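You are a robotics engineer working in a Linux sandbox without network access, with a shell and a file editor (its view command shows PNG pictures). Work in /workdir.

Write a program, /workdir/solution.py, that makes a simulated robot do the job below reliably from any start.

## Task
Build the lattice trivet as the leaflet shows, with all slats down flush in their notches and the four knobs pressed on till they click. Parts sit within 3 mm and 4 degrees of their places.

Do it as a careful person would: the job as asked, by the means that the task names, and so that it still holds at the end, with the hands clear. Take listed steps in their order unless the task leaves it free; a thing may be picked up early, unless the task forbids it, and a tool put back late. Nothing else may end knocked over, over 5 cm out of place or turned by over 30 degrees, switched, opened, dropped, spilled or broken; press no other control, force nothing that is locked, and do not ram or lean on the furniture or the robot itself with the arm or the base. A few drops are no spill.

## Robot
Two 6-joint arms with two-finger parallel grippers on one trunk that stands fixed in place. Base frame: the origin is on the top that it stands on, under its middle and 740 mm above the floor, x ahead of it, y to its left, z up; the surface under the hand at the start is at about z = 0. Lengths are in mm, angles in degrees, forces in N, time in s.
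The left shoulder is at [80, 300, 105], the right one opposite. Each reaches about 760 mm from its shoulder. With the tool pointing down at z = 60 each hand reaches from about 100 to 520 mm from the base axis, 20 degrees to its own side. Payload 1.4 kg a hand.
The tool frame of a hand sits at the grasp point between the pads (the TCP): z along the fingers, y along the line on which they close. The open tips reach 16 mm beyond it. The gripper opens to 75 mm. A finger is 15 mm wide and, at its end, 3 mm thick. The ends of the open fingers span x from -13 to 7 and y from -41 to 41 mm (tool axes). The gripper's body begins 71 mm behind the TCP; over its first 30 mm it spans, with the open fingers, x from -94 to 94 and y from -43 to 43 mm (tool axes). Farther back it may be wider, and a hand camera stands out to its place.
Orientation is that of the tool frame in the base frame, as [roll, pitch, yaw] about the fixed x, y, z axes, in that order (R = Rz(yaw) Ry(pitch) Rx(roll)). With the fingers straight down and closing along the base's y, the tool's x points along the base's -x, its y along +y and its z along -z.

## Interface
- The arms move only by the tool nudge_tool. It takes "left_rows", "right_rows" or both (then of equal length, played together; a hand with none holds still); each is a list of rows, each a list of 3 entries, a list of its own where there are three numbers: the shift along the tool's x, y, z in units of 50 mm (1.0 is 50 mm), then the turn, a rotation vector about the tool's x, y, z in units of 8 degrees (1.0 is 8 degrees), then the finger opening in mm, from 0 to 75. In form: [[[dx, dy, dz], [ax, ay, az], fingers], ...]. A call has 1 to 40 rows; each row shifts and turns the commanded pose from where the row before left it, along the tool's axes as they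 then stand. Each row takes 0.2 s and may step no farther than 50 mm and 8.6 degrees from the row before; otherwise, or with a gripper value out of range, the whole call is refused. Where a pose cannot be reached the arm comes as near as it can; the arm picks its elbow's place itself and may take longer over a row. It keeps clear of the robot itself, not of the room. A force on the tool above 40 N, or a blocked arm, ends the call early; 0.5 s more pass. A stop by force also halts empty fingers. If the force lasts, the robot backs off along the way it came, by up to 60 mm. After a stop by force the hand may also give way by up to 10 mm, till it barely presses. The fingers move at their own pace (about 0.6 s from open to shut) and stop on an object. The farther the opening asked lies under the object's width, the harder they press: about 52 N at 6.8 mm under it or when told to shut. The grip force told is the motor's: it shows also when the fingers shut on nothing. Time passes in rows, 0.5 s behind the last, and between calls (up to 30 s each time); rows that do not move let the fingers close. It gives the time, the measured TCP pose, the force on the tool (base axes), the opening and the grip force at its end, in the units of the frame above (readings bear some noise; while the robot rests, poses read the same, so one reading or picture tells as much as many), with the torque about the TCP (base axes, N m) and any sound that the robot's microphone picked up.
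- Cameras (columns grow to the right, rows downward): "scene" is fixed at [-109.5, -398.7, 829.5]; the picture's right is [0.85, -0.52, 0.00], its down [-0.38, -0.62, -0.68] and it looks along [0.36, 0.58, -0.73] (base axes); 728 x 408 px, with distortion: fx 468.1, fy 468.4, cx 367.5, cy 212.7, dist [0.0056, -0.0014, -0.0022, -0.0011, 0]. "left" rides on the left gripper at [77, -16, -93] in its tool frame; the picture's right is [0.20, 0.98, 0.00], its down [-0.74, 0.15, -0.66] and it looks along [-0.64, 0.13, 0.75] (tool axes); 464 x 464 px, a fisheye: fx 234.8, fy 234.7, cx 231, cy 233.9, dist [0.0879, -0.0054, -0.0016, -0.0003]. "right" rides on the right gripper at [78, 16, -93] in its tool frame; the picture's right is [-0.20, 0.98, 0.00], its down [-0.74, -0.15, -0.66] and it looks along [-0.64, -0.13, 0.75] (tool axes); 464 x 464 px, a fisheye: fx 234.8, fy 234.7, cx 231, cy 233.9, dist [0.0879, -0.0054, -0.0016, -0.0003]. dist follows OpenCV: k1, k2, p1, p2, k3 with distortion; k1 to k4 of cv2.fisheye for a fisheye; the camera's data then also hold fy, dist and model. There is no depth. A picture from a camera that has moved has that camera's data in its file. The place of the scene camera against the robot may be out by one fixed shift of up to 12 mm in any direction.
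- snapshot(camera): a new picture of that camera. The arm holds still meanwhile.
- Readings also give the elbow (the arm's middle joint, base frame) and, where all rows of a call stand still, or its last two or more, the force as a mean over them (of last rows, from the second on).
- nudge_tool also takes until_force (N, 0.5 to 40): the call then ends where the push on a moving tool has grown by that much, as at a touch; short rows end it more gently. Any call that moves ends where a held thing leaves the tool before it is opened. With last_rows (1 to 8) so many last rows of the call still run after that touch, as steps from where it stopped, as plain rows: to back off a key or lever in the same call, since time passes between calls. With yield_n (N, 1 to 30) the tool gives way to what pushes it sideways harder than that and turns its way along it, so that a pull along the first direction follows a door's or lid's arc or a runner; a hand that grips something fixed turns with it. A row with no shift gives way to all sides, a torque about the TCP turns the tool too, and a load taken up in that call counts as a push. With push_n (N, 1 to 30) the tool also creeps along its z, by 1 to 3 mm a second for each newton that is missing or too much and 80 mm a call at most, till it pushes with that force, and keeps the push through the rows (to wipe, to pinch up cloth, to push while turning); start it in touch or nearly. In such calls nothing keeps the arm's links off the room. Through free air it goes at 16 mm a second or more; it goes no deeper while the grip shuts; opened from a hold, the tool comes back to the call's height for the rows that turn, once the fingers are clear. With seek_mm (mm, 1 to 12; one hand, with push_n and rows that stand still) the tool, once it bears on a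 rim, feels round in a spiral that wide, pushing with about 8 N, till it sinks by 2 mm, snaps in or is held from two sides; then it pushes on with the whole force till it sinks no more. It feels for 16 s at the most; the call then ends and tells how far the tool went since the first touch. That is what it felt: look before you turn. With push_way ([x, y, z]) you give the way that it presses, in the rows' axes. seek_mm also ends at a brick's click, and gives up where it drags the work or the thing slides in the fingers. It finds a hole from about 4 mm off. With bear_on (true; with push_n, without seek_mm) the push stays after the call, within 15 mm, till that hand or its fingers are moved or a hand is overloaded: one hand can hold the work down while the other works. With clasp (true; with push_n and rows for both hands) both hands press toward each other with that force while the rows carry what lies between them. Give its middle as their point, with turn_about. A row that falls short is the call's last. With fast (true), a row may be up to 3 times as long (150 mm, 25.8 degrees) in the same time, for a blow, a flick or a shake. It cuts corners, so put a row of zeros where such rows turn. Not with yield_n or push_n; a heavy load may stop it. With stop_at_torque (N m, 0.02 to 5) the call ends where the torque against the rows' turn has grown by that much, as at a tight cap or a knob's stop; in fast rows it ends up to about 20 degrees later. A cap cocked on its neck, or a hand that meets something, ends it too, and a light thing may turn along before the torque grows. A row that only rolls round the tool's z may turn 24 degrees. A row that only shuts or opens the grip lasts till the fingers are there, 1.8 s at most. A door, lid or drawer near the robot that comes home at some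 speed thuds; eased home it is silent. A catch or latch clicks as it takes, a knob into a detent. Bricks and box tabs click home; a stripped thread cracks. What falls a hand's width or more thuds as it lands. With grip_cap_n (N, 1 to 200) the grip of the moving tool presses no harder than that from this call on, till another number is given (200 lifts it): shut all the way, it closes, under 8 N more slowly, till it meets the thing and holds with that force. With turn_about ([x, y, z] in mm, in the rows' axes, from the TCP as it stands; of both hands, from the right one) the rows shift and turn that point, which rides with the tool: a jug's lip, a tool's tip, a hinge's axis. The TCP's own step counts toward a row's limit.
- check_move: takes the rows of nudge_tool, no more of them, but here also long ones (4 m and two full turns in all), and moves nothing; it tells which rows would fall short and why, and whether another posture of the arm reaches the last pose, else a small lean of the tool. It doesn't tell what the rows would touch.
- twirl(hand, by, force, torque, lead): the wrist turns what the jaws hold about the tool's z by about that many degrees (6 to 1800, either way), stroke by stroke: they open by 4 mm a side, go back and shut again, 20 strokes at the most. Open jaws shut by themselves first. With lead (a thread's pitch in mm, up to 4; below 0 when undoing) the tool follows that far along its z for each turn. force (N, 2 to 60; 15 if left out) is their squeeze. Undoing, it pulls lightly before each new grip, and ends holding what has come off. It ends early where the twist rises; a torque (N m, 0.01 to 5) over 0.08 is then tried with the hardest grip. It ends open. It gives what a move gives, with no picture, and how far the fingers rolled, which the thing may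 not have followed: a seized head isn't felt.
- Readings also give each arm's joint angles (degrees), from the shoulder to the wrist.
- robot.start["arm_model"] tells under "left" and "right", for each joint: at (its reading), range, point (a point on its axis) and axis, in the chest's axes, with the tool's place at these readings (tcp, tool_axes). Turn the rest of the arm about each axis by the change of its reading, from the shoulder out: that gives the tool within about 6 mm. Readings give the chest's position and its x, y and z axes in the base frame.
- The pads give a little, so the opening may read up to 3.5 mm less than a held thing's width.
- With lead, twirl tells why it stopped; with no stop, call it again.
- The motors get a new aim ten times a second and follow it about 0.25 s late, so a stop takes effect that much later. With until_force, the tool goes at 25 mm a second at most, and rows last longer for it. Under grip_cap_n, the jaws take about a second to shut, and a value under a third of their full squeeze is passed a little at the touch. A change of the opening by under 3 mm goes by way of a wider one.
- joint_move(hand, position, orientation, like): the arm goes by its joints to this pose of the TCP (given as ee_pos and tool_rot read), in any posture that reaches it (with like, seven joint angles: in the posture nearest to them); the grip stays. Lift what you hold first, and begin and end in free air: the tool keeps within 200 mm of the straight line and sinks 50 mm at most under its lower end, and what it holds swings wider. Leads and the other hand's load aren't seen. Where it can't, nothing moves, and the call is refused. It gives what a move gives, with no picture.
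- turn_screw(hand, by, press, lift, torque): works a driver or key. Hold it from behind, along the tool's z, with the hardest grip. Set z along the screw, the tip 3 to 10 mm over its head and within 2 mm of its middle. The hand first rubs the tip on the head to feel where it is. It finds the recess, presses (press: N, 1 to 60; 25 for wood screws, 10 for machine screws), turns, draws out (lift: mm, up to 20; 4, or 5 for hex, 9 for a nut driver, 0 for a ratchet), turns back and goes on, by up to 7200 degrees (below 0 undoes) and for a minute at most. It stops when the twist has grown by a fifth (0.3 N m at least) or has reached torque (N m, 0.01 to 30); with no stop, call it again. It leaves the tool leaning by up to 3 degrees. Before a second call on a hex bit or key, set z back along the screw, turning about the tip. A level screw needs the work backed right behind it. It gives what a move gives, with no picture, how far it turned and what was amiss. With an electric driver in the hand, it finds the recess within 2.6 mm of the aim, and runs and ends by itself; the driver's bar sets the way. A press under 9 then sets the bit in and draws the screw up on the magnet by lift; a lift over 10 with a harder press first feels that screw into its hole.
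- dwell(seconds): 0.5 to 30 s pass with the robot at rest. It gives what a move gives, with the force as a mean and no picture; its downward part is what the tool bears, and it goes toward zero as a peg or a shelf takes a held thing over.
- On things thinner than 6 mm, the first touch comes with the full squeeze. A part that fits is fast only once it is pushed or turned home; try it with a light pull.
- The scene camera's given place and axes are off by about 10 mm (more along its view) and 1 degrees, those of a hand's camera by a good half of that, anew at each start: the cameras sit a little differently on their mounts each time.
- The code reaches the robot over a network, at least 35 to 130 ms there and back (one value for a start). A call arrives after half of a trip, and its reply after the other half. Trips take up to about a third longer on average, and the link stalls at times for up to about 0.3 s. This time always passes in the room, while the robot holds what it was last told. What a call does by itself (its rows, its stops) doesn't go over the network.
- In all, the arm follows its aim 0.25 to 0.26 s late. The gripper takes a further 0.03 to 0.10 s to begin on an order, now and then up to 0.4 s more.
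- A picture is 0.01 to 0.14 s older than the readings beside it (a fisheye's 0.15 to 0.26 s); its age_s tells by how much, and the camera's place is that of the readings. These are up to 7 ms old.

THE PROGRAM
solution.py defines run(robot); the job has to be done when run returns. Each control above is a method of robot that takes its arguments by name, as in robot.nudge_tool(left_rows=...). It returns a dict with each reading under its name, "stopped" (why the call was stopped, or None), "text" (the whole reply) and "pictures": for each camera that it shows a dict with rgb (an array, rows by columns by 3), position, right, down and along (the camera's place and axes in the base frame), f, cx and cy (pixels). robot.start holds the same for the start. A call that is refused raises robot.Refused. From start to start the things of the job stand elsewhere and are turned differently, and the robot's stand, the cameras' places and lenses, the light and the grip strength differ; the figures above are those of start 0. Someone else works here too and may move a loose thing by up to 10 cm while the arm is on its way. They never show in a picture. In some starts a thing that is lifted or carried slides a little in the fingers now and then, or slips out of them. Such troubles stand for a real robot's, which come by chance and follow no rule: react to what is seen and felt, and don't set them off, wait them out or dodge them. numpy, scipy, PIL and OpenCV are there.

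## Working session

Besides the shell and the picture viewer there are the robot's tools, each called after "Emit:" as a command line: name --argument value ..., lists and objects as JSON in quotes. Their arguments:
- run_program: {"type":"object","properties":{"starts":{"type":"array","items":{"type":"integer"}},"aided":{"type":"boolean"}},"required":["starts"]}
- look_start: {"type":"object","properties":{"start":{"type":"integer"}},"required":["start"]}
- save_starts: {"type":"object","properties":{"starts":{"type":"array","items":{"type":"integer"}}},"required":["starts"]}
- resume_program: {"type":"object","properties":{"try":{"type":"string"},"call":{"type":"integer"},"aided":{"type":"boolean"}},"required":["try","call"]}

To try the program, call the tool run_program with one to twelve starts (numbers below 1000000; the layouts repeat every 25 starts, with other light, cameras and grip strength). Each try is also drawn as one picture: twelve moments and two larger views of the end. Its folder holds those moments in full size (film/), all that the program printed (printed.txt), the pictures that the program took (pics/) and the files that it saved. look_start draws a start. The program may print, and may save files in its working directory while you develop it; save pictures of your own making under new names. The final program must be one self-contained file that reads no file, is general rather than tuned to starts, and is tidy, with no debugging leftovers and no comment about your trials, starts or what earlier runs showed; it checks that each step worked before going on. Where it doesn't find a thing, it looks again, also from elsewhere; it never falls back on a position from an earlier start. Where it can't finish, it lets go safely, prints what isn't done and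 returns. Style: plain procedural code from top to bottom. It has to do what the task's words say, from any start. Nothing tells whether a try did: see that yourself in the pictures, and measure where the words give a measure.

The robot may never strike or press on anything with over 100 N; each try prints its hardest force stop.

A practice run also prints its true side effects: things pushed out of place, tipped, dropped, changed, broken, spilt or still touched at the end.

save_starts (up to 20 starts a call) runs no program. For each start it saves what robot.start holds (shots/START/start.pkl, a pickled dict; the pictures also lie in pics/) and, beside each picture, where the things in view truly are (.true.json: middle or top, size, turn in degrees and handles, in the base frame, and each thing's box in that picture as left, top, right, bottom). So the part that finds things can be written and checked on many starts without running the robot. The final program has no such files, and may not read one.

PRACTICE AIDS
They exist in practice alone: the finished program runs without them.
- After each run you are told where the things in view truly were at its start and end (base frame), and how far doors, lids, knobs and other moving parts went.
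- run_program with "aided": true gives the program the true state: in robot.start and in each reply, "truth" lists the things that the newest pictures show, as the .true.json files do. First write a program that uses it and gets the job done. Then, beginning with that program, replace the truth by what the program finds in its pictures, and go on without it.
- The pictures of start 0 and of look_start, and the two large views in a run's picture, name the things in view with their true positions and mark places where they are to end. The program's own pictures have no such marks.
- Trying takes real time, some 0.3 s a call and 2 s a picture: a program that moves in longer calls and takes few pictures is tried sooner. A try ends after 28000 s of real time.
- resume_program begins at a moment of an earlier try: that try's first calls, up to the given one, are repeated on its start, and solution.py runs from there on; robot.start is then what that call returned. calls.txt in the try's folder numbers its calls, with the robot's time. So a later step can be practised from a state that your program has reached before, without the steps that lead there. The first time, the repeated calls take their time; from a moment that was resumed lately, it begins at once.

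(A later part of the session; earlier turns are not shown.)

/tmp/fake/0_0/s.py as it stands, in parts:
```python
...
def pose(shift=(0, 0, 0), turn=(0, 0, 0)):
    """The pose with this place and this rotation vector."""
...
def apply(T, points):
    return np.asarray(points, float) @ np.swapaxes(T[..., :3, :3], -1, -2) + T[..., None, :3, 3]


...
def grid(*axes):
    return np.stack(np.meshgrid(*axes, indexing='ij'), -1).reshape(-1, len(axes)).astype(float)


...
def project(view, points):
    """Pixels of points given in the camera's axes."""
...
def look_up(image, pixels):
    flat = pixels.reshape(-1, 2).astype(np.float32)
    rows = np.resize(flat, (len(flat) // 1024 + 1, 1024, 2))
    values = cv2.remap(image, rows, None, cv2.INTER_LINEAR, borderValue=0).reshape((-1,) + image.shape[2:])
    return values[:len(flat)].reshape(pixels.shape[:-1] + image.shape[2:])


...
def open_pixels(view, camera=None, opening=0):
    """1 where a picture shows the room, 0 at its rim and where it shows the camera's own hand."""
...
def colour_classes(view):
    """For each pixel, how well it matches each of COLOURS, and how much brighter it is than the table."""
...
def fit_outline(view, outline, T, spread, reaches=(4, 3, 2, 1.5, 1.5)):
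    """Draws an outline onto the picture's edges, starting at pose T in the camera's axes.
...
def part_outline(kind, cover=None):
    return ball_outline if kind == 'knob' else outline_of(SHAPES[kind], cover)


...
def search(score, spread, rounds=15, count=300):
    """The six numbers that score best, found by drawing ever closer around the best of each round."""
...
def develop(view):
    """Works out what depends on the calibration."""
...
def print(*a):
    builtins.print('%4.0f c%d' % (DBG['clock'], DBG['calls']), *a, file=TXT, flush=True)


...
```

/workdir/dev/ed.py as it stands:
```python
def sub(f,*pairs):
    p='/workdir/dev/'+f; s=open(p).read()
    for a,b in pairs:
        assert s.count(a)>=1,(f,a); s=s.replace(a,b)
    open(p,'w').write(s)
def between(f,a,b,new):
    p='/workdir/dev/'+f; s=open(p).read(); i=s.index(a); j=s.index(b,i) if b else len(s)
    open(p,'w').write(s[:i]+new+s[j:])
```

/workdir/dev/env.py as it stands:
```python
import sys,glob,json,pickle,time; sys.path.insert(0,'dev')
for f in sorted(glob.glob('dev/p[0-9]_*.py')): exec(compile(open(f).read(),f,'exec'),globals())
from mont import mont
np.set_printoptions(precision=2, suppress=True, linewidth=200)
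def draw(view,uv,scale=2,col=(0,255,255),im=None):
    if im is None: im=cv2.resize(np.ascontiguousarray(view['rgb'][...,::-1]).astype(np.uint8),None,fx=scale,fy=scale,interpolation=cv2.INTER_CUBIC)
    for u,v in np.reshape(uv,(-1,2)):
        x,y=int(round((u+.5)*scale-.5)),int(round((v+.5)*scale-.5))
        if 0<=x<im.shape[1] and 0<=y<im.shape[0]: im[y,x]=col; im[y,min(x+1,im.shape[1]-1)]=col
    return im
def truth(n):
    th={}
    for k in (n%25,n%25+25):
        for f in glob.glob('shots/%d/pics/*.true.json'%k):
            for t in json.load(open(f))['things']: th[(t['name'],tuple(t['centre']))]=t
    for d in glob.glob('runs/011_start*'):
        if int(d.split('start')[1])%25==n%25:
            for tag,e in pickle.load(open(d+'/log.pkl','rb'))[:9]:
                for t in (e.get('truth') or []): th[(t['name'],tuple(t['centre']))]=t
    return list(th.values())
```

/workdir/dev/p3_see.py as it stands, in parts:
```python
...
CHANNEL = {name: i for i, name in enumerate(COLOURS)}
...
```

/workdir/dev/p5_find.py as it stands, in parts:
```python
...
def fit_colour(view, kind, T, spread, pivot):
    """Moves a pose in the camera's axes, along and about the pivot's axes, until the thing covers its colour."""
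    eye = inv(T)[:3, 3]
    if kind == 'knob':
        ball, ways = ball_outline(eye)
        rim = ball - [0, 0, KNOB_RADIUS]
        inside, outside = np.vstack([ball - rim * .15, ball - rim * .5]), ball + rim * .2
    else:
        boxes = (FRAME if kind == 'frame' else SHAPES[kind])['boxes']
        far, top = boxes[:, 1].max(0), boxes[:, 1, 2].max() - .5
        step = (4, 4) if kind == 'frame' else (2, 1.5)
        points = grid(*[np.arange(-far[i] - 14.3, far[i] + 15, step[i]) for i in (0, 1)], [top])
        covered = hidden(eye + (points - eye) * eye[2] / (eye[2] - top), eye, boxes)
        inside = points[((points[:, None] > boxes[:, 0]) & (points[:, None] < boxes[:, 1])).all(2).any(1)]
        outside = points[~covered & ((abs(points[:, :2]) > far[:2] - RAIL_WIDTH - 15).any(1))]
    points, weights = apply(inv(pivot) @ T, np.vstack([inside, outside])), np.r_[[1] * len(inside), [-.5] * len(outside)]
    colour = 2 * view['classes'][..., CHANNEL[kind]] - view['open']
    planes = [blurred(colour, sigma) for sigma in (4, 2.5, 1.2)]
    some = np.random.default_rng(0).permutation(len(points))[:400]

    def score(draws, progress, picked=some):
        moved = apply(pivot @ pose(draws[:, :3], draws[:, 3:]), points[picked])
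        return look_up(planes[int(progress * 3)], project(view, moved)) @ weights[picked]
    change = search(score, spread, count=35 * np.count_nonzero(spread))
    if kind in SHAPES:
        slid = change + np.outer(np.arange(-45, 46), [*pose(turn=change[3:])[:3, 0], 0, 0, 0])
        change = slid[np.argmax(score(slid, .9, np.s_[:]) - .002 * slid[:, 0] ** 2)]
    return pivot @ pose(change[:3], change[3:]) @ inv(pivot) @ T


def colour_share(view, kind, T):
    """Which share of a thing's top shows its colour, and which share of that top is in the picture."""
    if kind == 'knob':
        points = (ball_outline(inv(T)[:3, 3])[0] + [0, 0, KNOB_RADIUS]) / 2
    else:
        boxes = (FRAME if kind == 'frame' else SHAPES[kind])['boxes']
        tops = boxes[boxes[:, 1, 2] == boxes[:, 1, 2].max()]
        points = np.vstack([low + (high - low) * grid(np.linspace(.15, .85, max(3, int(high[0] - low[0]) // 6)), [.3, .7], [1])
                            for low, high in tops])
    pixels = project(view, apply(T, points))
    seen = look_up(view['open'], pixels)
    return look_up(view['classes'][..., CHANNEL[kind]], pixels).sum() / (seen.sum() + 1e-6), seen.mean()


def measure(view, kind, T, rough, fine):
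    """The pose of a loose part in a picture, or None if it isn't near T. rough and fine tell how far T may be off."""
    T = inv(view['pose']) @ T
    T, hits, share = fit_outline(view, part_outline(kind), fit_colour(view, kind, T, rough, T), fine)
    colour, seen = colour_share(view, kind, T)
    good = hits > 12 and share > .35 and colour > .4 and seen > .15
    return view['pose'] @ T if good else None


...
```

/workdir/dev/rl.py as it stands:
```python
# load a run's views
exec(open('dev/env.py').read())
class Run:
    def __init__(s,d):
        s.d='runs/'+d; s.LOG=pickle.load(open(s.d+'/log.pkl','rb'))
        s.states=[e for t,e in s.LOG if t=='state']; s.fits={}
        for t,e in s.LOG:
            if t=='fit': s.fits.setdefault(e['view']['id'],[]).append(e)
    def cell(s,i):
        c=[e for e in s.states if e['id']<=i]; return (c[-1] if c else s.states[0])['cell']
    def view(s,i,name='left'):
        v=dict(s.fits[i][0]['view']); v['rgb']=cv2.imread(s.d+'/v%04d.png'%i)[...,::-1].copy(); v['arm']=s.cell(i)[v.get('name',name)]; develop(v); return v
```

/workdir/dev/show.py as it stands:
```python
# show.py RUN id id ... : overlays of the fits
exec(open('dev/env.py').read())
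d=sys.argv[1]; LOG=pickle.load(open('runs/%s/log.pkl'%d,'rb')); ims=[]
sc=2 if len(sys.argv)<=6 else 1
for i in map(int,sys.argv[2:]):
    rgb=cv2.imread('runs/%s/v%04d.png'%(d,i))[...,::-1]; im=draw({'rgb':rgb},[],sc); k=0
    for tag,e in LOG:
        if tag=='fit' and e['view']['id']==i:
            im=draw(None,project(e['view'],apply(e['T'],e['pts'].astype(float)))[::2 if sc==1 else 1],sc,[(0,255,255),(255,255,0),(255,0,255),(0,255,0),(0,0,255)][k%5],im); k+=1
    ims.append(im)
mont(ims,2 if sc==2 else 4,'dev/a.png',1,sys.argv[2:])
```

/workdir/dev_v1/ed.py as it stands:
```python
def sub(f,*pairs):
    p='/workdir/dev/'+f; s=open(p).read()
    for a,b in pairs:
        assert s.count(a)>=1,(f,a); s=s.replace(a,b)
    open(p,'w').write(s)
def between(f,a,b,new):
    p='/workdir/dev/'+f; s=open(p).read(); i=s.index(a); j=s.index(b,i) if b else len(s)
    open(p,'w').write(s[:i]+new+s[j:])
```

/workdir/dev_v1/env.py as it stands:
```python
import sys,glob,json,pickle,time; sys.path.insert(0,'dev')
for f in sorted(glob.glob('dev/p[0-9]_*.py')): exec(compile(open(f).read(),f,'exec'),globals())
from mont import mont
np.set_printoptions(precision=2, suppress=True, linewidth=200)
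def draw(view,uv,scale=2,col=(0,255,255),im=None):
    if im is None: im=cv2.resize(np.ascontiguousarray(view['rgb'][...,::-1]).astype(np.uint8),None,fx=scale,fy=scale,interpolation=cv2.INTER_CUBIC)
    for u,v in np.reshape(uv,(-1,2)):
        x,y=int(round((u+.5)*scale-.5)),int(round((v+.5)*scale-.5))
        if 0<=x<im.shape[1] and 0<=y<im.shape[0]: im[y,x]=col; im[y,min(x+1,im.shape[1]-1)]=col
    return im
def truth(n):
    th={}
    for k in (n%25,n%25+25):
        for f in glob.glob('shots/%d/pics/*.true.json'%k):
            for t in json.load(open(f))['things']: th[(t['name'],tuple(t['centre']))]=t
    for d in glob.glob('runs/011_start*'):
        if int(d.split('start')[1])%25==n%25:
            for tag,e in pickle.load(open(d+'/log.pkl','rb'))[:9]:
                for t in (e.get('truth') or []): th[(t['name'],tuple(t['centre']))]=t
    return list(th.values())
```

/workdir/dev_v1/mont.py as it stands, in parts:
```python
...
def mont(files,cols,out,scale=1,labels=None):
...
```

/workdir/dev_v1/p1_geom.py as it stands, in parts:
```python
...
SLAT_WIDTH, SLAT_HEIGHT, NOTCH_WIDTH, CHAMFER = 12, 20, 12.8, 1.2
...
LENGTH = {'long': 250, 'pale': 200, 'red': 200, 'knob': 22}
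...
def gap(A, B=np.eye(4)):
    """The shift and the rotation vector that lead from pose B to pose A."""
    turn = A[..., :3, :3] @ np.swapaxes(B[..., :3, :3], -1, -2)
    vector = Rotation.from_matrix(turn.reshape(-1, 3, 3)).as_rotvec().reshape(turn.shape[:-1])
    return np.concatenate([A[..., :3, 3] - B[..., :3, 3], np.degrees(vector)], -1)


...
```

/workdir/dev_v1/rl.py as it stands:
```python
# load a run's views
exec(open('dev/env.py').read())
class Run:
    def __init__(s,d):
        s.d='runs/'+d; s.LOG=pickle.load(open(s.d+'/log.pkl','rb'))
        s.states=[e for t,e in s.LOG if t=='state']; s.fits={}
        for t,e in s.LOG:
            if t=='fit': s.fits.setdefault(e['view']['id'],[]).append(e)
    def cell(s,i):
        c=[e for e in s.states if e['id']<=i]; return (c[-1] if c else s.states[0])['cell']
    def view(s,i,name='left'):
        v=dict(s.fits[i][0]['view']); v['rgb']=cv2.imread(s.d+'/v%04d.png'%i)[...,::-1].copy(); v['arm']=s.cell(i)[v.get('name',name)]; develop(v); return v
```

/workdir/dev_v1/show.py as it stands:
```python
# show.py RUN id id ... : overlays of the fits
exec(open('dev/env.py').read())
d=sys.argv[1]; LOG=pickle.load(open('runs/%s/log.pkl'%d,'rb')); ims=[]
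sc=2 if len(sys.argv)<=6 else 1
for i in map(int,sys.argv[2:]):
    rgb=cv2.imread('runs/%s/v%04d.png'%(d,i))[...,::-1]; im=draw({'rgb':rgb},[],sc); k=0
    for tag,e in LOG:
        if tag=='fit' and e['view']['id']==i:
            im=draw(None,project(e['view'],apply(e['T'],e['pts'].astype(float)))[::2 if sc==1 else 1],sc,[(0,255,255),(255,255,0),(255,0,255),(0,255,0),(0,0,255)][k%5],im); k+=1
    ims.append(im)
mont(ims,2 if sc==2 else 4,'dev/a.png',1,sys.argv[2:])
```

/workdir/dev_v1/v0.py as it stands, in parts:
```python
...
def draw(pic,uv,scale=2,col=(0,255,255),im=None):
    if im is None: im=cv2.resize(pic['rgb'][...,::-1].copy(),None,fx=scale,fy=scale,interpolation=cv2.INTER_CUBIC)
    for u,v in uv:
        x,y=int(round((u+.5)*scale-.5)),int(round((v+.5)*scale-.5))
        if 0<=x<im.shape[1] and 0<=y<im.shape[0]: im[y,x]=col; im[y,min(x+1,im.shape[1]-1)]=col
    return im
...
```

```bash
cd /workdir; ls /tmp/fake/0_0 | head -80; grep -n -A40 'PLAN pale' /tmp/fake/0_0/log.txt | head -90; ln -sfn /tmp/fake/0_0 runs/f0; python3 dev/show.py f0 124 126
```

```text
log.pkl
log.txt
m0031.png
m0034.png
m0054.png
m0076.png
m0098.png
m0124.png
m0160.png
m0165.png
m0168.png
m0204.png
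m0209.png
m0212.png
m0246.png
m0251.png
m0254.png
m0290.png
m0293.png
m0296.png
m0299.png
m0304.png
m0307.png
m0343.png
m0348.png
m0351.png
m0385.png
m0388.png
m0391.png
m0394.png
m0399.png
m0402.png
m0438.png
m0441.png
m0444.png
m0447.png
m0452.png
m0455.png
m0489.png
m0494.png
m0497.png
m0531.png
m0536.png
m0539.png
m0573.png
m0576.png
m0579.png
m0582.png
m0587.png
s.py
v0007.png
v0010.png
v0013.png
v0016.png
v0019.png
v0022.png
v0025.png
v0028.png
v0031.png
v0034.png
v0036.png
v0043.png
v0045.png
v0048.png
v0051.png
v0054.png
v0056.png
v0063.png
v0065.png
v0068.png
v0070.png
v0073.png
v0076.png
v0078.png
v0085.png
v0087.png
v0089.png
v0092.png
v0095.png
v0098.png
215: 211 c121 PLAN pale left (275,10,0) x-35/l0 cost 3 True cpu 0.0
216- 216 c123    move 18 z77 miss [-0.53  0.09  0.21 -0.06  0.21 -0.04] F [0, 0, 0] w 28.0
217- 216 c124    parts p(258,-28,175)1.02 p(272,12,0)1.01 p(240,-78,178)0.95 r(275,68,5)1.04 r(275,-140,178)0.83 k(358,482,0)1.28 k(348,430,0)1.28 k(435,430,0)1.27 k(435,532,0)1.24 cpu 0.5
218: 216 c124 PLAN pale left (272,12,0) x-35/l0 cost 1 True cpu 0.0
219- 216 c124       fit v124 n372 hits 301 share 0.88 [ 1.5   0.23 -0.54 -0.26  0.01 -0.13]
220- 216 c124       colour pale 0.92 seen 1.00
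221- 218 c125    move 4 z52 miss [-0.05 -0.03  0.64 -0.12 -0.01 -0.06] F [0, 0, 0] w 28.0
222- 218 c126       fit v126 n357 hits 259 share 0.74 [ 0.06  0.27  0.02  0.16  0.09 -0.06]
223- 218 c126       colour pale 0.89 seen 1.00
224- 221 c127    move 7 z27 miss [-0.42 -0.71 -0.04 -0.15  0.03 -0.  ] F [0, 0, 0] w 28.0
225- 221 c128 FAKE gripped at [-54.71  -0.76  17.02]
226- 225 c129    move 7 z77 miss [ 0.05 -1.43  0.95 -0.24 -0.06 -0.  ] F [0, 0, 0.0] w 11.3
227- 225 c129 TAKEN pale 11.3 [-0.43  0.   -0.07 -0.   -0.03 -0.  ]
228- 228 c131    move 8 z77 miss [-0.25 -0.42 -0.12 -0.18  0.15 -0.03] F [0, 0, 0.0] w 11.3
229- 229 c133       fit v133 n372 hits 74 share 0.54 [-2.06 -0.15  0.6  -0.06 -0.08 -0.04]
230- 229 c133       fit v133 n372 hits 95 share 0.68 [-0.16 -0.39  1.67 -0.11 -0.6  -0.53]
231- 229 c133       fit v133 n2402 hits 1264 share 0.75 [-0.12  0.03  0.09  0.21  0.2  -0.02]
232- 229 c133       fit v133 n2402 hits 1266 share 0.76 [-0.12  1.53  2.08  0.21  0.19 -0.02]
233- 229 c133   MISS [-3.62 -0.98 43.1  -0.1  -2.68 -0.54] frame (246,233,85) load [-33.51   0.03  26.83   0.1    2.63   0.53]
234- 232 c134    move 7 z60 miss [-1.44  0.13 -0.2   0.14  0.37 -0.14] F [0, 0, 0.0] w 11.3
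235- 232 c135       fit v135 n372 hits 92 share 0.67 [ 0.7  -0.57  0.93  0.02 -0.39 -0.61]
236- 232 c135       fit v135 n372 hits 81 share 0.59 [ 0.39 -0.43  0.29  0.03 -1.2  -0.39]
237- 232 c135       fit v135 n2366 hits 1121 share 0.76 [-0.03  0.16  0.46  0.27  0.22 -0.01]
238- 232 c135       fit v135 n2366 hits 1114 share 0.76 [-0.03  0.16 -1.54  0.26  0.23 -0.01]
239- 232 c135   MISS [-0.79 -0.19 25.08  0.27 -0.07 -0.22] frame (246,233,85) load [-34.04   0.22  26.14  -0.03   3.02   0.61]
240- 235 c136    move 5 z47 miss [ 0.16  0.32 10.75  0.26 -0.09 -0.02] F [0, 0, np.float64(12.3)] w 11.3
241- 235 c136   HEIGHT 22.8
242- 235 c137       fit v137 n372 hits 93 share 0.68 [-0.43 -0.63  0.41 -0.02 -0.13 -0.64]
243- 235 c137       fit v137 n372 hits 93 share 0.67 [-0.44 -0.47  1.22 -0.09 -0.05 -0.59]
244- 235 c137       fit v137 n2361 hits 1132 share 0.78 [-0.1  -0.16  0.44  0.19  0.28 -0.04]
245- 235 c137       fit v137 n2361 hits 1136 share 0.78 [ 1.4  -0.16 -1.56  0.18  0.28 -0.04]
246- 235 c137   MISS [-0.38  0.41 23.15  0.29 -0.11 -0.  ] frame (246,233,85) load [-33.55   0.24  25.8    0.     3.15   0.64]
247- 237 c138    move 4 z64 miss [ 0.48 -0.38 -0.06 -0.01 -0.1   0.  ] F [0, 0, 0.0] w 11.3
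248- 237 c139       fit v139 n372 hits 97 share 0.70 [-0.54 -0.65 -0.02 -0.08  0.17 -0.65]
249- 237 c139       fit v139 n372 hits 96 share 0.69 [-0.55 -0.54  0.96 -0.1   0.25 -0.59]
250- 237 c139       fit v139 n2388 hits 1180 share 0.77 [0.05 0.01 0.45 0.24 0.15 0.02]
251- 237 c139       fit v139 n2388 hits 1176 share 0.77 [0.05 1.51 2.45 0.24 0.16 0.02]
252- 237 c139   MISS [-0.44  0.05 29.33  0.11 -0.09 -0.03] frame (246,233,85) load [-33.09   0.24  25.73   0.06   2.98   0.65]
253- 240 c140    move 7 z60 miss [-0.34  0.26 -0.31 -0.   -0.1  -0.23] F [0, 0, 0.0] w 11.3
254- 240 c141       fit v141 n372 hits 95 share 0.68 [-0.07 -0.62 -0.13 -0.08  0.19 -0.61]
255- 240 c141       fit v141 n372 hits 95 share 0.68 [-0.08 -0.5   0.84 -0.09  0.26 -0.55]
256- 240 c141       fit v141 n2366 hits 1144 share 0.78 [-0.09 -0.02  0.49  0.2   0.27 -0.01]
257- 240 c141       fit v141 n2366 hits 1144 share 0.78 [-0.1   1.48  2.48  0.2   0.26 -0.01]
258- 240 c141   MISS [-0.37  0.15 24.42  0.12  0.14 -0.17] frame (246,233,85) load [-33.1    0.24  25.75   0.06   2.79   0.61]
--
317: 275 c165 PLAN pale left (222,15,-3) x-35/l0 cost 1 True cpu 0.0
318- 277 c167    move 5 z77 miss [-1.16  0.07  0.66 -0.1   0.08 -0.14] F [0, 0, 0] w 28.0
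319- 277 c168    parts p(225,15,178)1.02 p(255,-28,175)1.02 p(240,-78,178)0.94 r(275,68,5)1.05 r(275,-140,175)0.82 k(435,430,0)1.27 k(358,482,0)1.27 k(348,430,0)1.25 k(435,532,0)1.23 cpu 0.5
320: 277 c168 PLAN pale left (225,15,-3) x-35/l0 cost 1 True cpu 0.0
321- 277 c168       fit v168 n372 hits 250 share 0.77 [ 1.49  0.32 -0.65  0.05  0.02 -0.01]
322- 277 c168       colour pale 0.92 seen 1.00
323- 280 c169    move 4 z52 miss [-0.77  0.17  0.15 -0.06  0.15 -0.11] F [0, 0, 0] w 28.0
324- 280 c170       fit v170 n357 hits 224 share 0.64 [-0.89  0.38 -0.65  0.17  0.13  0.04]
325- 280 c170       colour pale 0.87 seen 1.00
326- 283 c171    move 8 z26 miss [-0.11 -0.44  0.23 -0.1   0.06  0.01] F [0, 0, 0] w 28.0
327- 283 c172 FAKE gripped at [-57.14  -0.22  16.43]
328- 287 c173    move 8 z77 miss [-0.21 -0.16 -0.37  0.02  0.16  0.01] F [0, 0, 0.0] w 11.3
329- 287 c173 TAKEN pale 11.3 [-0.11  0.    0.19 -0.   -0.05  0.  ]
330- 290 c175    move 9 z77 miss [-0.59 -0.18  0.19  0.02  0.11 -0.1 ] F [0, 0, 0.0] w 11.3
331- 291 c177       fit v177 n372 hits 67 share 0.49 [-1.58 -0.02  1.01 -0.02 -0.06 -0.02]
332- 291 c177       fit v177 n372 hits 87 share 0.64 [ 0.1  -0.42  1.28 -0.08 -0.67 -0.54]
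333- 291 c177       fit v177 n2409 hits 1266 share 0.75 [ 0.11  0.07  0.27  0.14  0.13 -0.01]
334- 291 c177       fit v177 n2409 hits 1267 share 0.75 [-1.39  1.57  2.27  0.14  0.13 -0.01]
335- 291 c177   MISS [-3.62 -0.94 44.46  0.06 -2.7  -0.63] frame (246,233,85) load [-33.47   0.07  26.03   0.07   2.72   0.54]
336- 294 c178    move 7 z60 miss [-0.02  0.54  0.34  0.08  0.06  0.07] F [0, 0, 0.0] w 11.3
337- 294 c179       fit v179 n372 hits 92 share 0.66 [-0.43 -0.52  0.54 -0.02 -0.15 -0.57]
338- 294 c179       fit v179 n372 hits 92 share 0.66 [-0.43 -0.52  0.54 -0.02 -0.15 -0.57]
339- 294 c179       fit v179 n2366 hits 1152 share 0.77 [-0.05  0.13  0.38  0.28  0.25  0.02]
340- 294 c179       fit v179 n2366 hits 1154 share 0.78 [-0.05  0.14 -1.62  0.29  0.25  0.02]
341- 294 c179   MISS [-0.5   0.49 25.57  0.26 -0.22  0.02] frame (246,233,85) load [-32.97   0.18  25.58   0.01   2.87   0.57]
342- 297 c180    move 5 z46 miss [ 0.13  0.55 10.56  0.14 -0.13  0.12] F [0, 0, np.float64(11.2)] w 11.3
343- 297 c180   HEIGHT 22.6
344- 297 c181       fit v181 n372 hits 87 share 0.63 [-0.38 -0.58  0.32  0.01  0.02 -0.58]
345- 297 c181       fit v181 n372 hits 87 share 0.63 [-0.38 -0.58  0.32  0.01  0.02 -0.58]
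346- 297 c181       fit v181 n2361 hits 1143 share 0.78 [ 0.04 -0.04  0.43  0.2   0.2   0.  ]
347- 297 c181       fit v181 n2361 hits 1138 share 0.78 [-1.46  1.46  2.42  0.2   0.2   0.  ]
348- 297 c181   MISS [-0.3   0.57 22.98  0.13 -0.03  0.11] frame (246,233,85) load [-32.61   0.26  25.24  -0.02   2.85   0.58]
349- 299 c182    move 4 z63 miss [-0.02  0.01  0.62  0.    0.   -0.  ] F [0, 0, 0.0] w 11.3
350- 299 c183       fit v183 n372 hits 90 share 0.65 [-0.01 -0.6   0.07  0.01  0.06 -0.58]
351- 299 c183       fit v183 n372 hits 92 share 0.66 [-0.02 -0.5   1.06 -0.02  0.12 -0.54]
352- 299 c183       fit v183 n2388 hits 1193 share 0.78 [-0.03  0.03  0.5   0.23  0.19 -0.  ]
353- 299 c183       fit v183 n2388 hits 1196 share 0.79 [-0.03  0.03 -1.5   0.22  0.19  0.  ]
354- 299 c183   MISS [-0.34  0.58 29.67  0.13  0.01  0.11] frame (246,233,85) load [-32.62   0.27  25.14  -0.02   2.79   0.58]
355- 302 c184    move 7 z59 miss [ 0.14 -0.41 -0.11  0.02 -0.09  0.11] F [0, 0, 0.0] w 11.3
356- 302 c185       fit v185 n372 hits 91 share 0.65 [-0.28 -0.63  0.17 -0.01 -0.06 -0.58]
357- 302 c185       fit v185 n372 hits 93 share 0.66 [-0.31 -0.54  1.14 -0.05  0.09 -0.54]
358- 302 c185       fit v185 n2383 hits 1170 share 0.79 [ 0.02 -0.08  0.44  0.17  0.16  0.05]
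359- 302 c185       fit v185 n2383 hits 1168 share 0.79 [ 1.52 -0.08 -1.56  0.16  0.16  0.05]
360- 302 c185   MISS [-0.18 -0.35 25.21 -0.02 -0.09  0.07] frame (246,233,85) load [-32.32   0.3   25.01  -0.01   2.85   0.58]
--
```

View /workdir/dev/a.png

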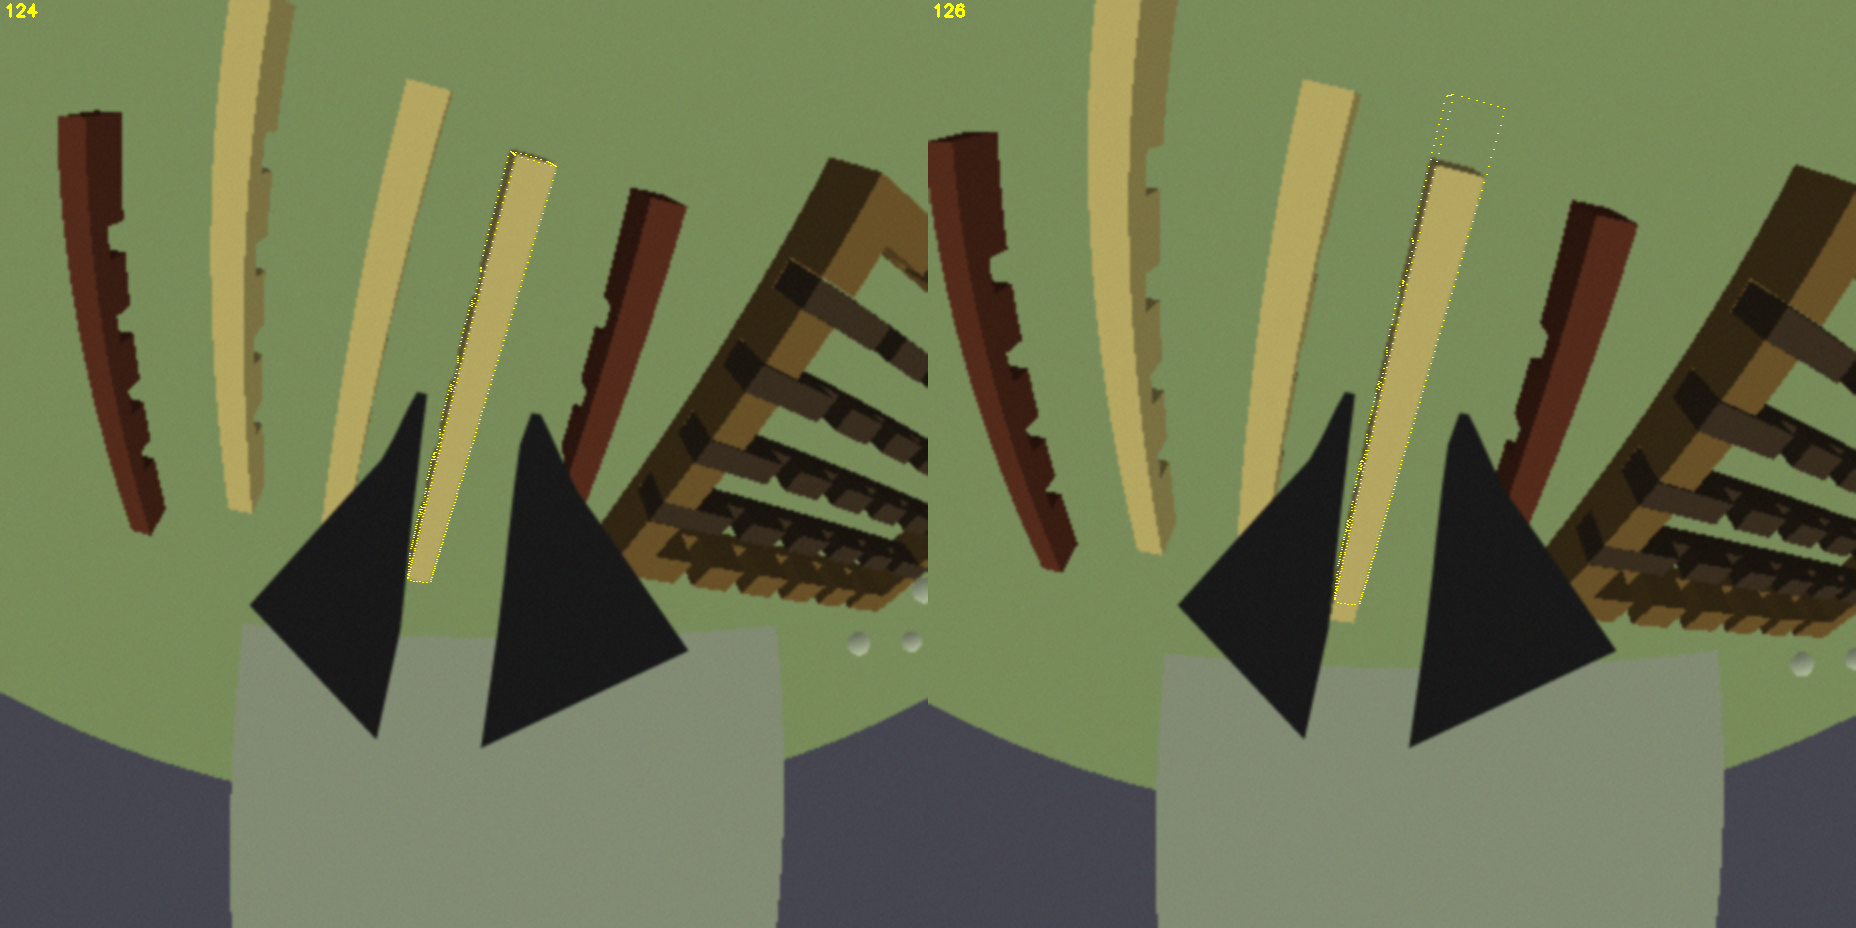

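```bash
cd /workdir; cat > /tmp/e.py <<'EOF'
exec(open('/workdir/dev/ed.py').read())
between('p5_find.py', "    some = np.random.default_rng(0).permutation(len(points))[:400]", "def colour_share", '''    some = np.random.default_rng(0).permutation(len(points))[:400]

    def score(draws, progress):
        moved = apply(pivot @ pose(draws[:, :3], draws[:, 3:]), points[some])
        return look_up(planes[int(progress * 3)], project(view, moved)) @ weights[some]
    change = search(score, spread, count=35 * np.count_nonzero(spread))
    return pivot @ pose(change[:3], change[3:]) @ inv(pivot) @ T


def fit_ends(view, kind, T):
    """Shifts a slat's pose in the camera's axes along the slat, until it ends where its colour ends."""
    if kind == 'knob':
        return T
    half, eye = LENGTH[kind] / 2, inv(T)[:3, 3]
    x, shifts = np.arange(-half - 60, half + 60), np.arange(-45, 46)
    pixels = project(view, apply(T, grid(x, [-2, 0, 2], [SLAT_HEIGHT]))).reshape(-1, 3, 2)
    colour, shown = (look_up(plane, pixels).mean(1) for plane in (view['classes'][..., CHANNEL[kind]], view['open']))
    usual = colour[abs(x) < half].sum() / (shown[abs(x) < half].sum() + 1e-6)
    tops = shifts[:, None] + [-half, half]
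    ends = np.hstack([tops, tops + (eye[0] - tops) * SLAT_HEIGHT / eye[2]])
    covered = (x > ends.min(1, keepdims=True)) & (x < ends.max(1, keepdims=True))
    score = covered @ (np.minimum(colour, usual) - usual * shown / 2) - usual * (.1 * abs(shifts) + .003 * shifts ** 2)
    return T @ pose([shifts[np.argmax(score)], 0, 0])


''')
sub('p5_find.py', ("fit_outline(view, part_outline(kind), fit_colour(view, kind, T, rough, T), fine)", "fit_outline(view, part_outline(kind), fit_ends(view, kind, fit_colour(view, kind, T, rough, T)), fine)"))
EOF
python3 /tmp/e.py; grep -n 'PLAN pale\|TAKEN\|MISS' runs/014_start0/log.txt | tail -22; grep -c . runs/014_start{0,5,22}/log.txt; grep -n 'TAKEN' runs/014_start{5,22}/log.txt
```

```text
30: 101 c37 TAKEN 11.3 [ 0.05  0.    0.03  0.   -0.17  0.  ]
35: 113 c42   MISS [-0.48 -3.95 41.36 -0.46 -0.38 -0.07] frame (247,225,85) load [-21.26   0.24  20.21  -0.04   0.42  -0.05]
40: 116 c44   MISS [-0.93  0.51 22.39  0.06  0.28  0.1 ] frame (246,225,85) load [-21.26   0.28  20.09  -0.08   0.36  -0.07]
45: 120 c46   MISS [-0.75 -1.1  22.78 -0.09 -0.1   0.02] frame (246,225,85) load [-21.29   0.3   20.16  -0.12   0.48  -0.08]
50: 123 c48   MISS [ 1.31 -0.02 24.41 -0.07  0.21 -0.21] frame (247,225,85) load [-21.3    0.29  20.17  -0.08   0.35  -0.14]
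56: 129 c51   MISS [ 0.81 -0.4   0.32  0.16  0.36 -0.01] frame (247,225,85) load [-21.29   0.27  20.1   -0.06   0.09  -0.26]
62: 135 c54   MISS [-1.15 -0.24  0.4   0.37  0.44  0.03] frame (247,225,85) load [-21.28   0.28  20.05   0.    -0.    -0.29]
68: 140 c57   MISS [-2.85  0.1   0.18  0.15  0.24 -0.04] frame (247,225,85) load [-21.33   0.25  20.24  -0.07   0.15  -0.28]
74: 146 c60   MISS [-1.97 -0.25  0.18  0.08  0.56  0.09] frame (246,224,85) load [-21.33   0.25  20.17  -0.    -0.11  -0.34]
80: 152 c63   MISS [-1.84  0.1   0.19  0.35  0.29 -0.03] frame (246,225,85) load [-21.37   0.25  20.28  -0.06   0.09  -0.32]
86: 158 c66   MISS [-1.81 -0.17  0.13  0.21  0.61  0.1 ] frame (247,224,85) load [-21.33   0.26  20.2   -0.04  -0.18  -0.36]
92: 164 c69   MISS [-1.79  0.09  0.19  0.31  0.27 -0.03] frame (246,225,85) load [-21.34   0.25  20.27  -0.06   0.14  -0.34]
98: 169 c72   MISS [-1.82 -0.24  0.12  0.33  0.49  0.02] frame (246,225,85) load [-21.34   0.25  20.21  -0.04  -0.08  -0.37]
104: 175 c75   MISS [-2.32 -0.08  0.13  0.48  0.49 -0.02] frame (246,225,85) load [-21.36   0.27  20.22  -0.03  -0.1   -0.37]
110: 181 c78   MISS [-2.03 -0.29 -0.02  0.1   0.57 -0.01] frame (246,225,85) load [-21.37   0.24  20.32  -0.03  -0.17  -0.4 ]
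116: 186 c81   MISS [-2.09 -0.16  0.03  0.18  0.56 -0.01] frame (246,225,85) load [-21.36   0.25  20.27  -0.05  -0.19  -0.41]
122: 192 c84   MISS [-2.18 -0.23  0.06  0.28  0.55 -0.02] frame (246,225,85) load [-21.35   0.25  20.26  -0.03  -0.2   -0.42]
128: 198 c87   MISS [-1.82 -0.16  0.26  0.01  0.31  0.01] frame (246,225,85) load [-21.28   0.26  20.16  -0.05   0.03  -0.4 ]
134: 204 c90   MISS [-2.06 -0.21  0.42  0.33  0.23  0.03] frame (246,225,85) load [-21.26   0.27  20.07  -0.04   0.09  -0.39]
140: 210 c93   MISS [-2.   -0.26  0.38  0.32  0.19  0.  ] frame (246,225,85) load [-21.27   0.27  20.11  -0.01   0.13  -0.38]
146: 215 c96   MISS [-1.98 -0.32  0.37  0.38  0.27 -0.04] frame (246,225,85) load [-21.28   0.27  20.12  -0.01   0.06  -0.39]
152: 221 c99   MISS [-1.93 -0.34  0.24  0.23  0.34 -0.03] frame (246,225,85) load [-21.31   0.26  20.18  -0.03  -0.03  -0.41]
runs/014_start0/log.txt:166
runs/014_start5/log.txt:328
runs/014_start22/log.txt:107
runs/014_start5/log.txt:29:  99 c38 TAKEN 11.7 [-0.21  0.   -0.64  0.   -0.39  0.  ]
runs/014_start5/log.txt:73: 161 c66 TAKEN 11.2 [-0.09  0.   -0.59  0.   -0.1   0.  ]
runs/014_start5/log.txt:117: 224 c94 TAKEN 11.3 [ 1.27  0.   -0.76  0.    0.08  0.  ]
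runs/014_start5/log.txt:168: 297 c126 TAKEN 11.2 [-0.16  0.   -0.1   0.   -0.13  0.  ]
runs/014_start5/log.txt:212: 356 c153 TAKEN 11.4 [ 0.49  0.   -4.54  0.   -0.12  0.  ]
runs/014_start22/log.txt:31: 101 c37 TAKEN 11.5 [-0.64  0.    0.69  0.   -0.01  0.  ]
```

```bash
cd /workdir; sed -n 200,240p runs/014_start5/log.txt | cut -c1-170; cat > dev/t25.py <<'EOF'
exec(open('dev/rl.py').read())
for d,ids in (('014_start5',None),('014_start22',None),('013_start5',None)):
    R=Run(d)
    for i,fs in R.fits.items():
        e=fs[0]; pts=e['pts'].astype(float); L=np.ptp(pts[:,0]); W=np.ptp(pts[:,1])
        if W>14 or L<100: continue
        kind='long' if L>210 else 'pale'
        if i>200 or (kind=='long' and i%3): continue
        v=R.view(i); T=e['T']
        print(d,i,kind,'eye',inv(T)[:3,3].round(),[round(gap(inv(T)@fit_ends(v,kind,T@pose([s,0,0])))[0]) for s in (-30,-15,-5,0,5,15,30)])
EOF
python3 dev/t25.py
```

```text
 334 c144 FITTED long
 334 c144 PLAN pale ('left', '(258,-78,0)', 'x-36/l0', 'cost 19', False) cpu 0.4
 341 c146    move 22 z73 miss [ 1.12 -1.96  0.98 -0.17 -0.38 -0.09] F [-1.4, 0.1, 0.7] w 75.0
 341 c147    parts p(258,-90,2)0.85 p(218,-130,0)0.82 p(255,-170,0)0.67 r(238,-42,175)0.92 r(312,-252,0)0.50 k(350,362,0)1.17 k(408,400,0)1.16 k(442,432,0)1.06 k(350,305,
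 341 c147 PLAN pale ('left', '(258,-90,2)', 'x-36/l0', 'cost 5', False) cpu 0.7
 341 c147       fit v147 n372 hits 337 share 0.95 [-0.89  0.06  0.76 -0.11  0.37 -0.06]
 341 c147       colour pale 0.84 seen 1.00
 346 c148    move 4 z48 miss [-0.57  1.11  1.58  0.3   0.09 -0.01] F [-0.8, 1.9, -0.7] w 40.3
 346 c149       fit v149 n358 hits 198 share 0.58 [1.76 0.02 0.72 0.03 0.08 0.09]
 346 c149       colour pale 0.82 seen 0.98
 352 c151    move 6 z25 miss [ 0.17  0.99 -4.46  0.52  0.13  0.2 ] F [-0.5, -1.3, -1.3] w 28.1
 356 c153    move 7 z75 miss [-0.19  2.27 -5.56  1.19  0.48  0.11] F [-1.1, 1.5, -1.3] w 11.4
 356 c153 TAKEN 11.4 [ 0.49  0.   -4.54  0.   -0.12  0.  ]
 359 c155    move 7 z69 miss [ 1.5   0.49 -1.19  0.62  0.15  0.05] F [1.8, -1.5, 0.8] w 11.4
 360 c157       fit v157 n372 hits 59 share 0.52 [-0.39 -0.21  0.85 -0.08  0.35  0.21]
 360 c157       colour pale 0.66 seen 0.44
 360 c157       fit v157 n1571 hits 755 share 0.69 [-2.08  1.6  -0.01  0.58  0.51  0.25]
 360 c157   MISS [ 1.91  1.73 40.99  1.06 -0.17  0.03] frame (270,129,99) load [-37.69   0.33  17.46   0.08  -0.23  -0.21]
 364 c158    move 7 z51 miss [ 0.51  0.08 -0.37  0.03  0.11 -0.08] F [0.6, -0.6, -0.2] w 11.4
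 364 c159       fit v159 n372 hits 57 share 0.47 [-2.21 -0.16  0.48  0.01 -0.6   0.23]
 364 c159       colour pale 0.67 seen 0.46
 364 c159       fit v159 n1539 hits 522 share 0.67 [-0.28  0.21 -0.43  0.35  0.46 -0.22]
 364 c159   MISS [-1.11  0.34 25.54  0.09 -0.27  0.16] frame (270,128,98) load [-35.31   0.31  17.35  -0.01   0.37  -0.23]
 367 c160    move 5 z37 miss [-1.18  1.34  9.32 -0.02 -0.07  0.17] F [-1.0, -0.4, 7.0] w 11.4
 367 c161       fit v161 n372 hits 74 share 0.61 [-0.26 -0.24  0.52  0.08 -0.33  0.38]
 367 c161       colour pale 0.69 seen 0.46
 367 c161       fit v161 n1536 hits 487 share 0.66 [ 0.64 -0.4  -0.93  0.41  0.47  0.24]
 367 c161   MISS [-2.03  0.8  21.35  0.05 -0.45  0.07] frame (270,129,99) load [-34.94   0.5   17.03  -0.08   0.69  -0.38]
 370 c162    move 5 z51 miss [-0.39  0.87  1.   -0.04 -0.24 -0.21] F [-0.3, -0.1, -0.7] w 11.4
 373 c163    move 7 z50 miss [-0.4   0.78 -0.08  0.05 -0.13  0.09] F [-0.2, -0.5, 0.1] w 11.4
 373 c164       fit v164 n372 hits 74 share 0.60 [-1.11 -0.39  1.16  0.04 -1.38  0.19]
 373 c164       colour pale 0.69 seen 0.44
 373 c164       fit v164 n1559 hits 455 share 0.58 [-0.57  0.17 -0.3  -0.23  0.37 -0.25]
 373 c164   MISS [-0.48  1.38 25.69 -0.11 -0.88  0.15] frame (270,129,98) load [-33.44   0.52  16.69  -0.04   2.08  -0.2 ]
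 377 c165    move 7 z50 miss [ 0.38  0.35  0.    0.17 -0.13 -0.02] F [0.4, 0.6, -0.9] w 11.4
 377 c166       fit v166 n372 hits 71 share 0.58 [-0.54 -0.39  0.76  0.06 -0.37  0.27]
 377 c166       colour pale 0.70 seen 0.43
 377 c166       fit v166 n1553 hits 511 share 0.66 [ 0.31 -0.08 -0.22 -0.25  0.39  0.05]
 377 c166   MISS [-0.21  0.01 25.74  0.19 -0.5   0.01] frame (270,129,98) load [-32.8    0.56  16.14  -0.06   2.45  -0.27]
 380 c167    move 5 z35 miss [-0.18 -0.43  3.58 -0.23 -0.04 -0.05] F [0.1, -0.5, 3.0] w 11.4
 383 c168    move 5 z21 miss [-1.14 -0.91 16.82 -0.51 -0.19 -0.15] F [0.7, -1.8, 11.2] w 11.4Traceback (most recent call last):
  File "/workdir/dev/t25.py", line 9, in <module>
    v=R.view(i); T=e['T']
  File "<string>", line 12, in view
  File "dev/p5_find.py", line 24, in develop
    view['pose'] = camera_pose(view, arm['errors'])
                   ~~~~~~~~~~~^^^^^^^^^^^^^^^^^^^^^
  File "dev/p5_find.py", line 29, in camera_pose
    return tool_pose(arm, view['read q'] + joint_errors(arm, view['read q'], errors)) @ arm['camera']
                                           ~~~~~~~~~~~~^^^^^^^^^^^^^^^^^^^^^^^^^^^^^
  File "dev/p2_arm.py", line 95, in joint_errors
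    lever = jacobian(arm, q)[..., 2, :] / 5
            ~~~~~~~~^^^^^^^^
  File "dev/p2_arm.py", line 54, in jacobian
    moves = links(arm, q)
  File "dev/p2_arm.py", line 42, in links
    moves = pose(arm['point'], (q - arm['home'])[..., None] * arm['axis']) @ pose(-arm['point'])
                                    ~~~^^^^^^^^
KeyError: 'home'
```

```bash
cd /workdir; python3 - <<'EOF'
exec(open('dev/ed.py').read())
sub('rl.py',("v['arm']=s.cell(i)[v.get('name',name)]; develop(v); return v","v['arm']=a=s.cell(i)[v.get('name',name)]\n        v['open']=open_pixels(v,a['camera'],v['opening']); v['classes'],v['bright']=colour_classes(v); return v"))
EOF
python3 dev/t25.py
```

```text
014_start5 45 long eye [-93. -18. 100.] [-30, -15, -5, 0, 5, 10, 10]
014_start5 60 long eye [-89. -20. 154.] [-3, -3, -3, -2, -2, -2, -1]
014_start5 75 long eye [-93. -18. 100.] [-30, -15, -5, 0, 5, 10, 10]
014_start5 90 long eye [-92. -19. 127.] [-30, -15, -5, 0, 5, 6, 6]
014_start5 99 long eye [-92. -18. 100.] [-30, -15, -5, 0, 5, 11, 11]
014_start5 120 long eye [-55. -23. 155.] [0, 0, 1, 1, 1, 2, 2]
014_start5 135 long eye [-27. -18. 118.] [-30, -15, -5, 0, 5, 15, 30]
014_start5 147 pale eye [-110.   -6.  154.] [1, 1, 1, 1, 2, 2, 2]
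014_start5 149 pale eye [-95. -18. 130.] [15, 16, 16, 16, 16, 16, 18]
014_start5 157 pale eye [-110.  -18.  100.] [-5, -5, -5, 19, 19, 20, 22]
014_start5 159 pale eye [-106.  -18.  100.] [-2, 13, 17, 21, 22, 22, 24]
014_start5 161 pale eye [-106.  -18.  100.] [-1, 14, 18, 18, 18, 19, 25]
014_start5 164 pale eye [-102.  -18.  102.] [-2, 13, 13, 17, 17, 23, 25]
014_start5 166 pale eye [-101.  -18.  102.] [-1, 14, 16, 22, 22, 23, 25]
014_start5 169 pale eye [-102.  -18.  102.] [-2, 13, 13, 17, 17, 21, 25]
014_start5 172 pale eye [-101.  -18.  102.] [-2, -2, 12, 14, 14, 19, 25]
014_start5 175 pale eye [-101.  -18.  102.] [-2, -2, 9, 9, 12, 19, 25]
014_start5 178 pale eye [-101.  -18.  102.] [-2, -2, 6, 9, 19, 19, 25]
014_start5 181 pale eye [-101.  -18.  102.] [-2, -2, -2, 9, 19, 19, 25]
014_start5 184 pale eye [-101.  -18.  103.] [-2, -2, 4, 13, 19, 19, 25]
014_start5 187 pale eye [-101.  -18.  103.] [-2, -2, -1, 9, 19, 19, 25]
014_start5 190 pale eye [-101.  -18.  103.] [-2, -1, 9, 14, 14, 19, 25]
014_start5 193 pale eye [-101.  -18.  103.] [-2, -2, 8, 13, 14, 19, 25]
014_start5 196 pale eye [-102.  -18.  102.] [-2, -2, 8, 13, 13, 21, 25]
014_start5 199 pale eye [-102.  -18.  102.] [-3, -1, 8, 12, 13, 20, 22]
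014_start22 33 long eye [-95. -13. 129.] [-23, -15, -5, 0, 0, 0, 0]
014_start22 45 long eye [-94. -14. 103.] [-30, -15, -5, 0, 5, 6, 6]
013_start5 45 long eye [-93. -17.  99.] [-30, -15, -5, 0, 5, 10, 10]
013_start5 51 long eye [-93. -17.  99.] [-30, -15, -5, 0, 5, 10, 10]
013_start5 57 long eye [-93. -17.  99.] [-30, -15, -5, 0, 5, 10, 10]
013_start5 69 long eye [-93. -21. 129.] [-30, -15, -5, 0, 2, 2, 2]
013_start5 78 long eye [-94. -18.  99.] [-30, -15, -5, 0, 5, 8, 9]
013_start5 84 long eye [-95. -17.  99.] [-30, -15, -5, 0, 5, 9, 9]
013_start5 90 long eye [-96. -17.  99.] [-30, -15, -5, 0, 5, 9, 9]
```

```bash
cd /workdir; cat > /tmp/t.py <<'EOF'
exec(open('dev/rl.py').read())
R=Run('014_start5'); ims=[]
for i in (157,164):
    v=R.view(i); ims.append(draw(v,[],1)); ims.append((np.dstack([v['classes'][...,CHANNEL[k]] for k in('long','pale','frame')])*255).astype(np.uint8))
mont(ims,4,'dev/a.png',1,['157','c','164','c'])
EOF
python3 /tmp/t.py
```

```text
(no output)
```

View /workdir/dev/a.png

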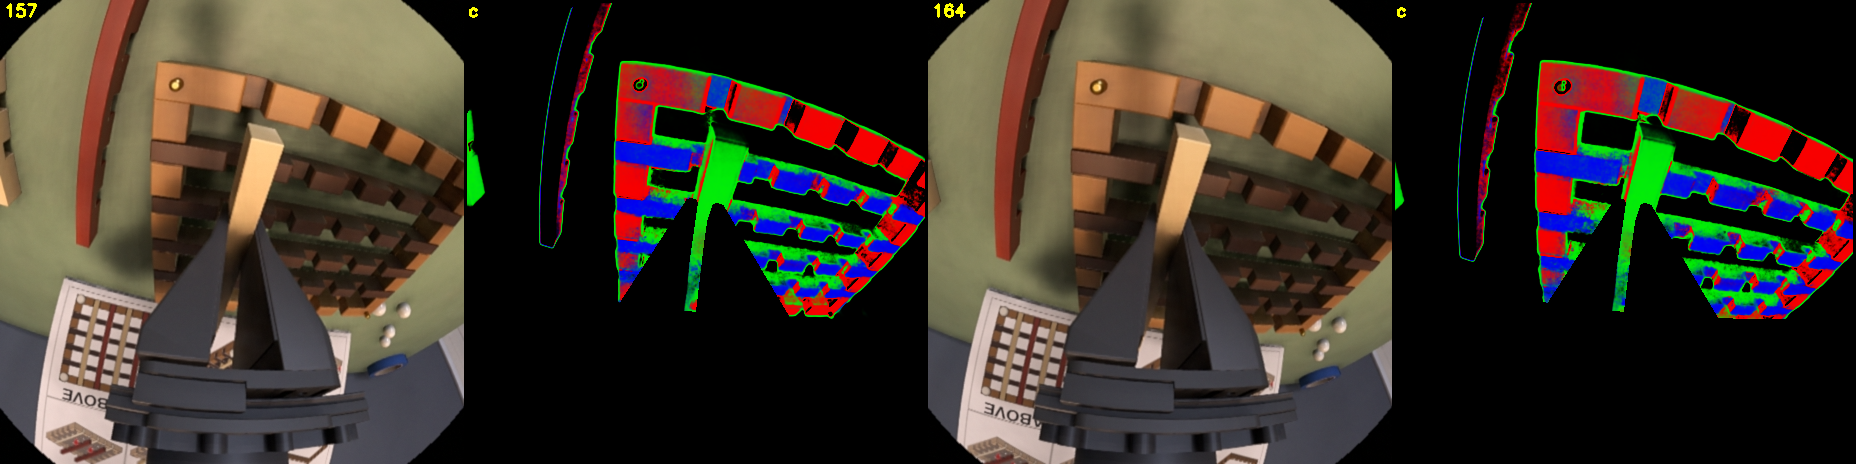

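```bash
cd /workdir; export OMP_NUM_THREADS=1 OPENBLAS_NUM_THREADS=1; time (printf '0\n5\n1\n21\n' | xargs -P2 -I{} timeout 500 python3 dev/fake.py {})
```

```text
layout 0  done 13/13 clock 590 pics 107 cpu 128 | 
layout 5  done 4/13 clock 825 pics 163 cpu 191 |  580 c363 pale part: the pale slat does not go into its notches; 741 c472 pale part: the pale slat does not go into its notches;
layout 1  done 13/13 clock 737 pics 143 cpu 170 |  240 c160 long part: no long part is in sight and within reach; 518 c343 knob part: the knob part has gone; 527 c351 knob part: the knob part has gone; 622 c405 knob part: no knob part is in sight and within reach;
layout 21  done 13/13 clock 726 pics 129 cpu 140 | 
real	5m33.635s
user	10m7.990s
sys	0m8.289s
```

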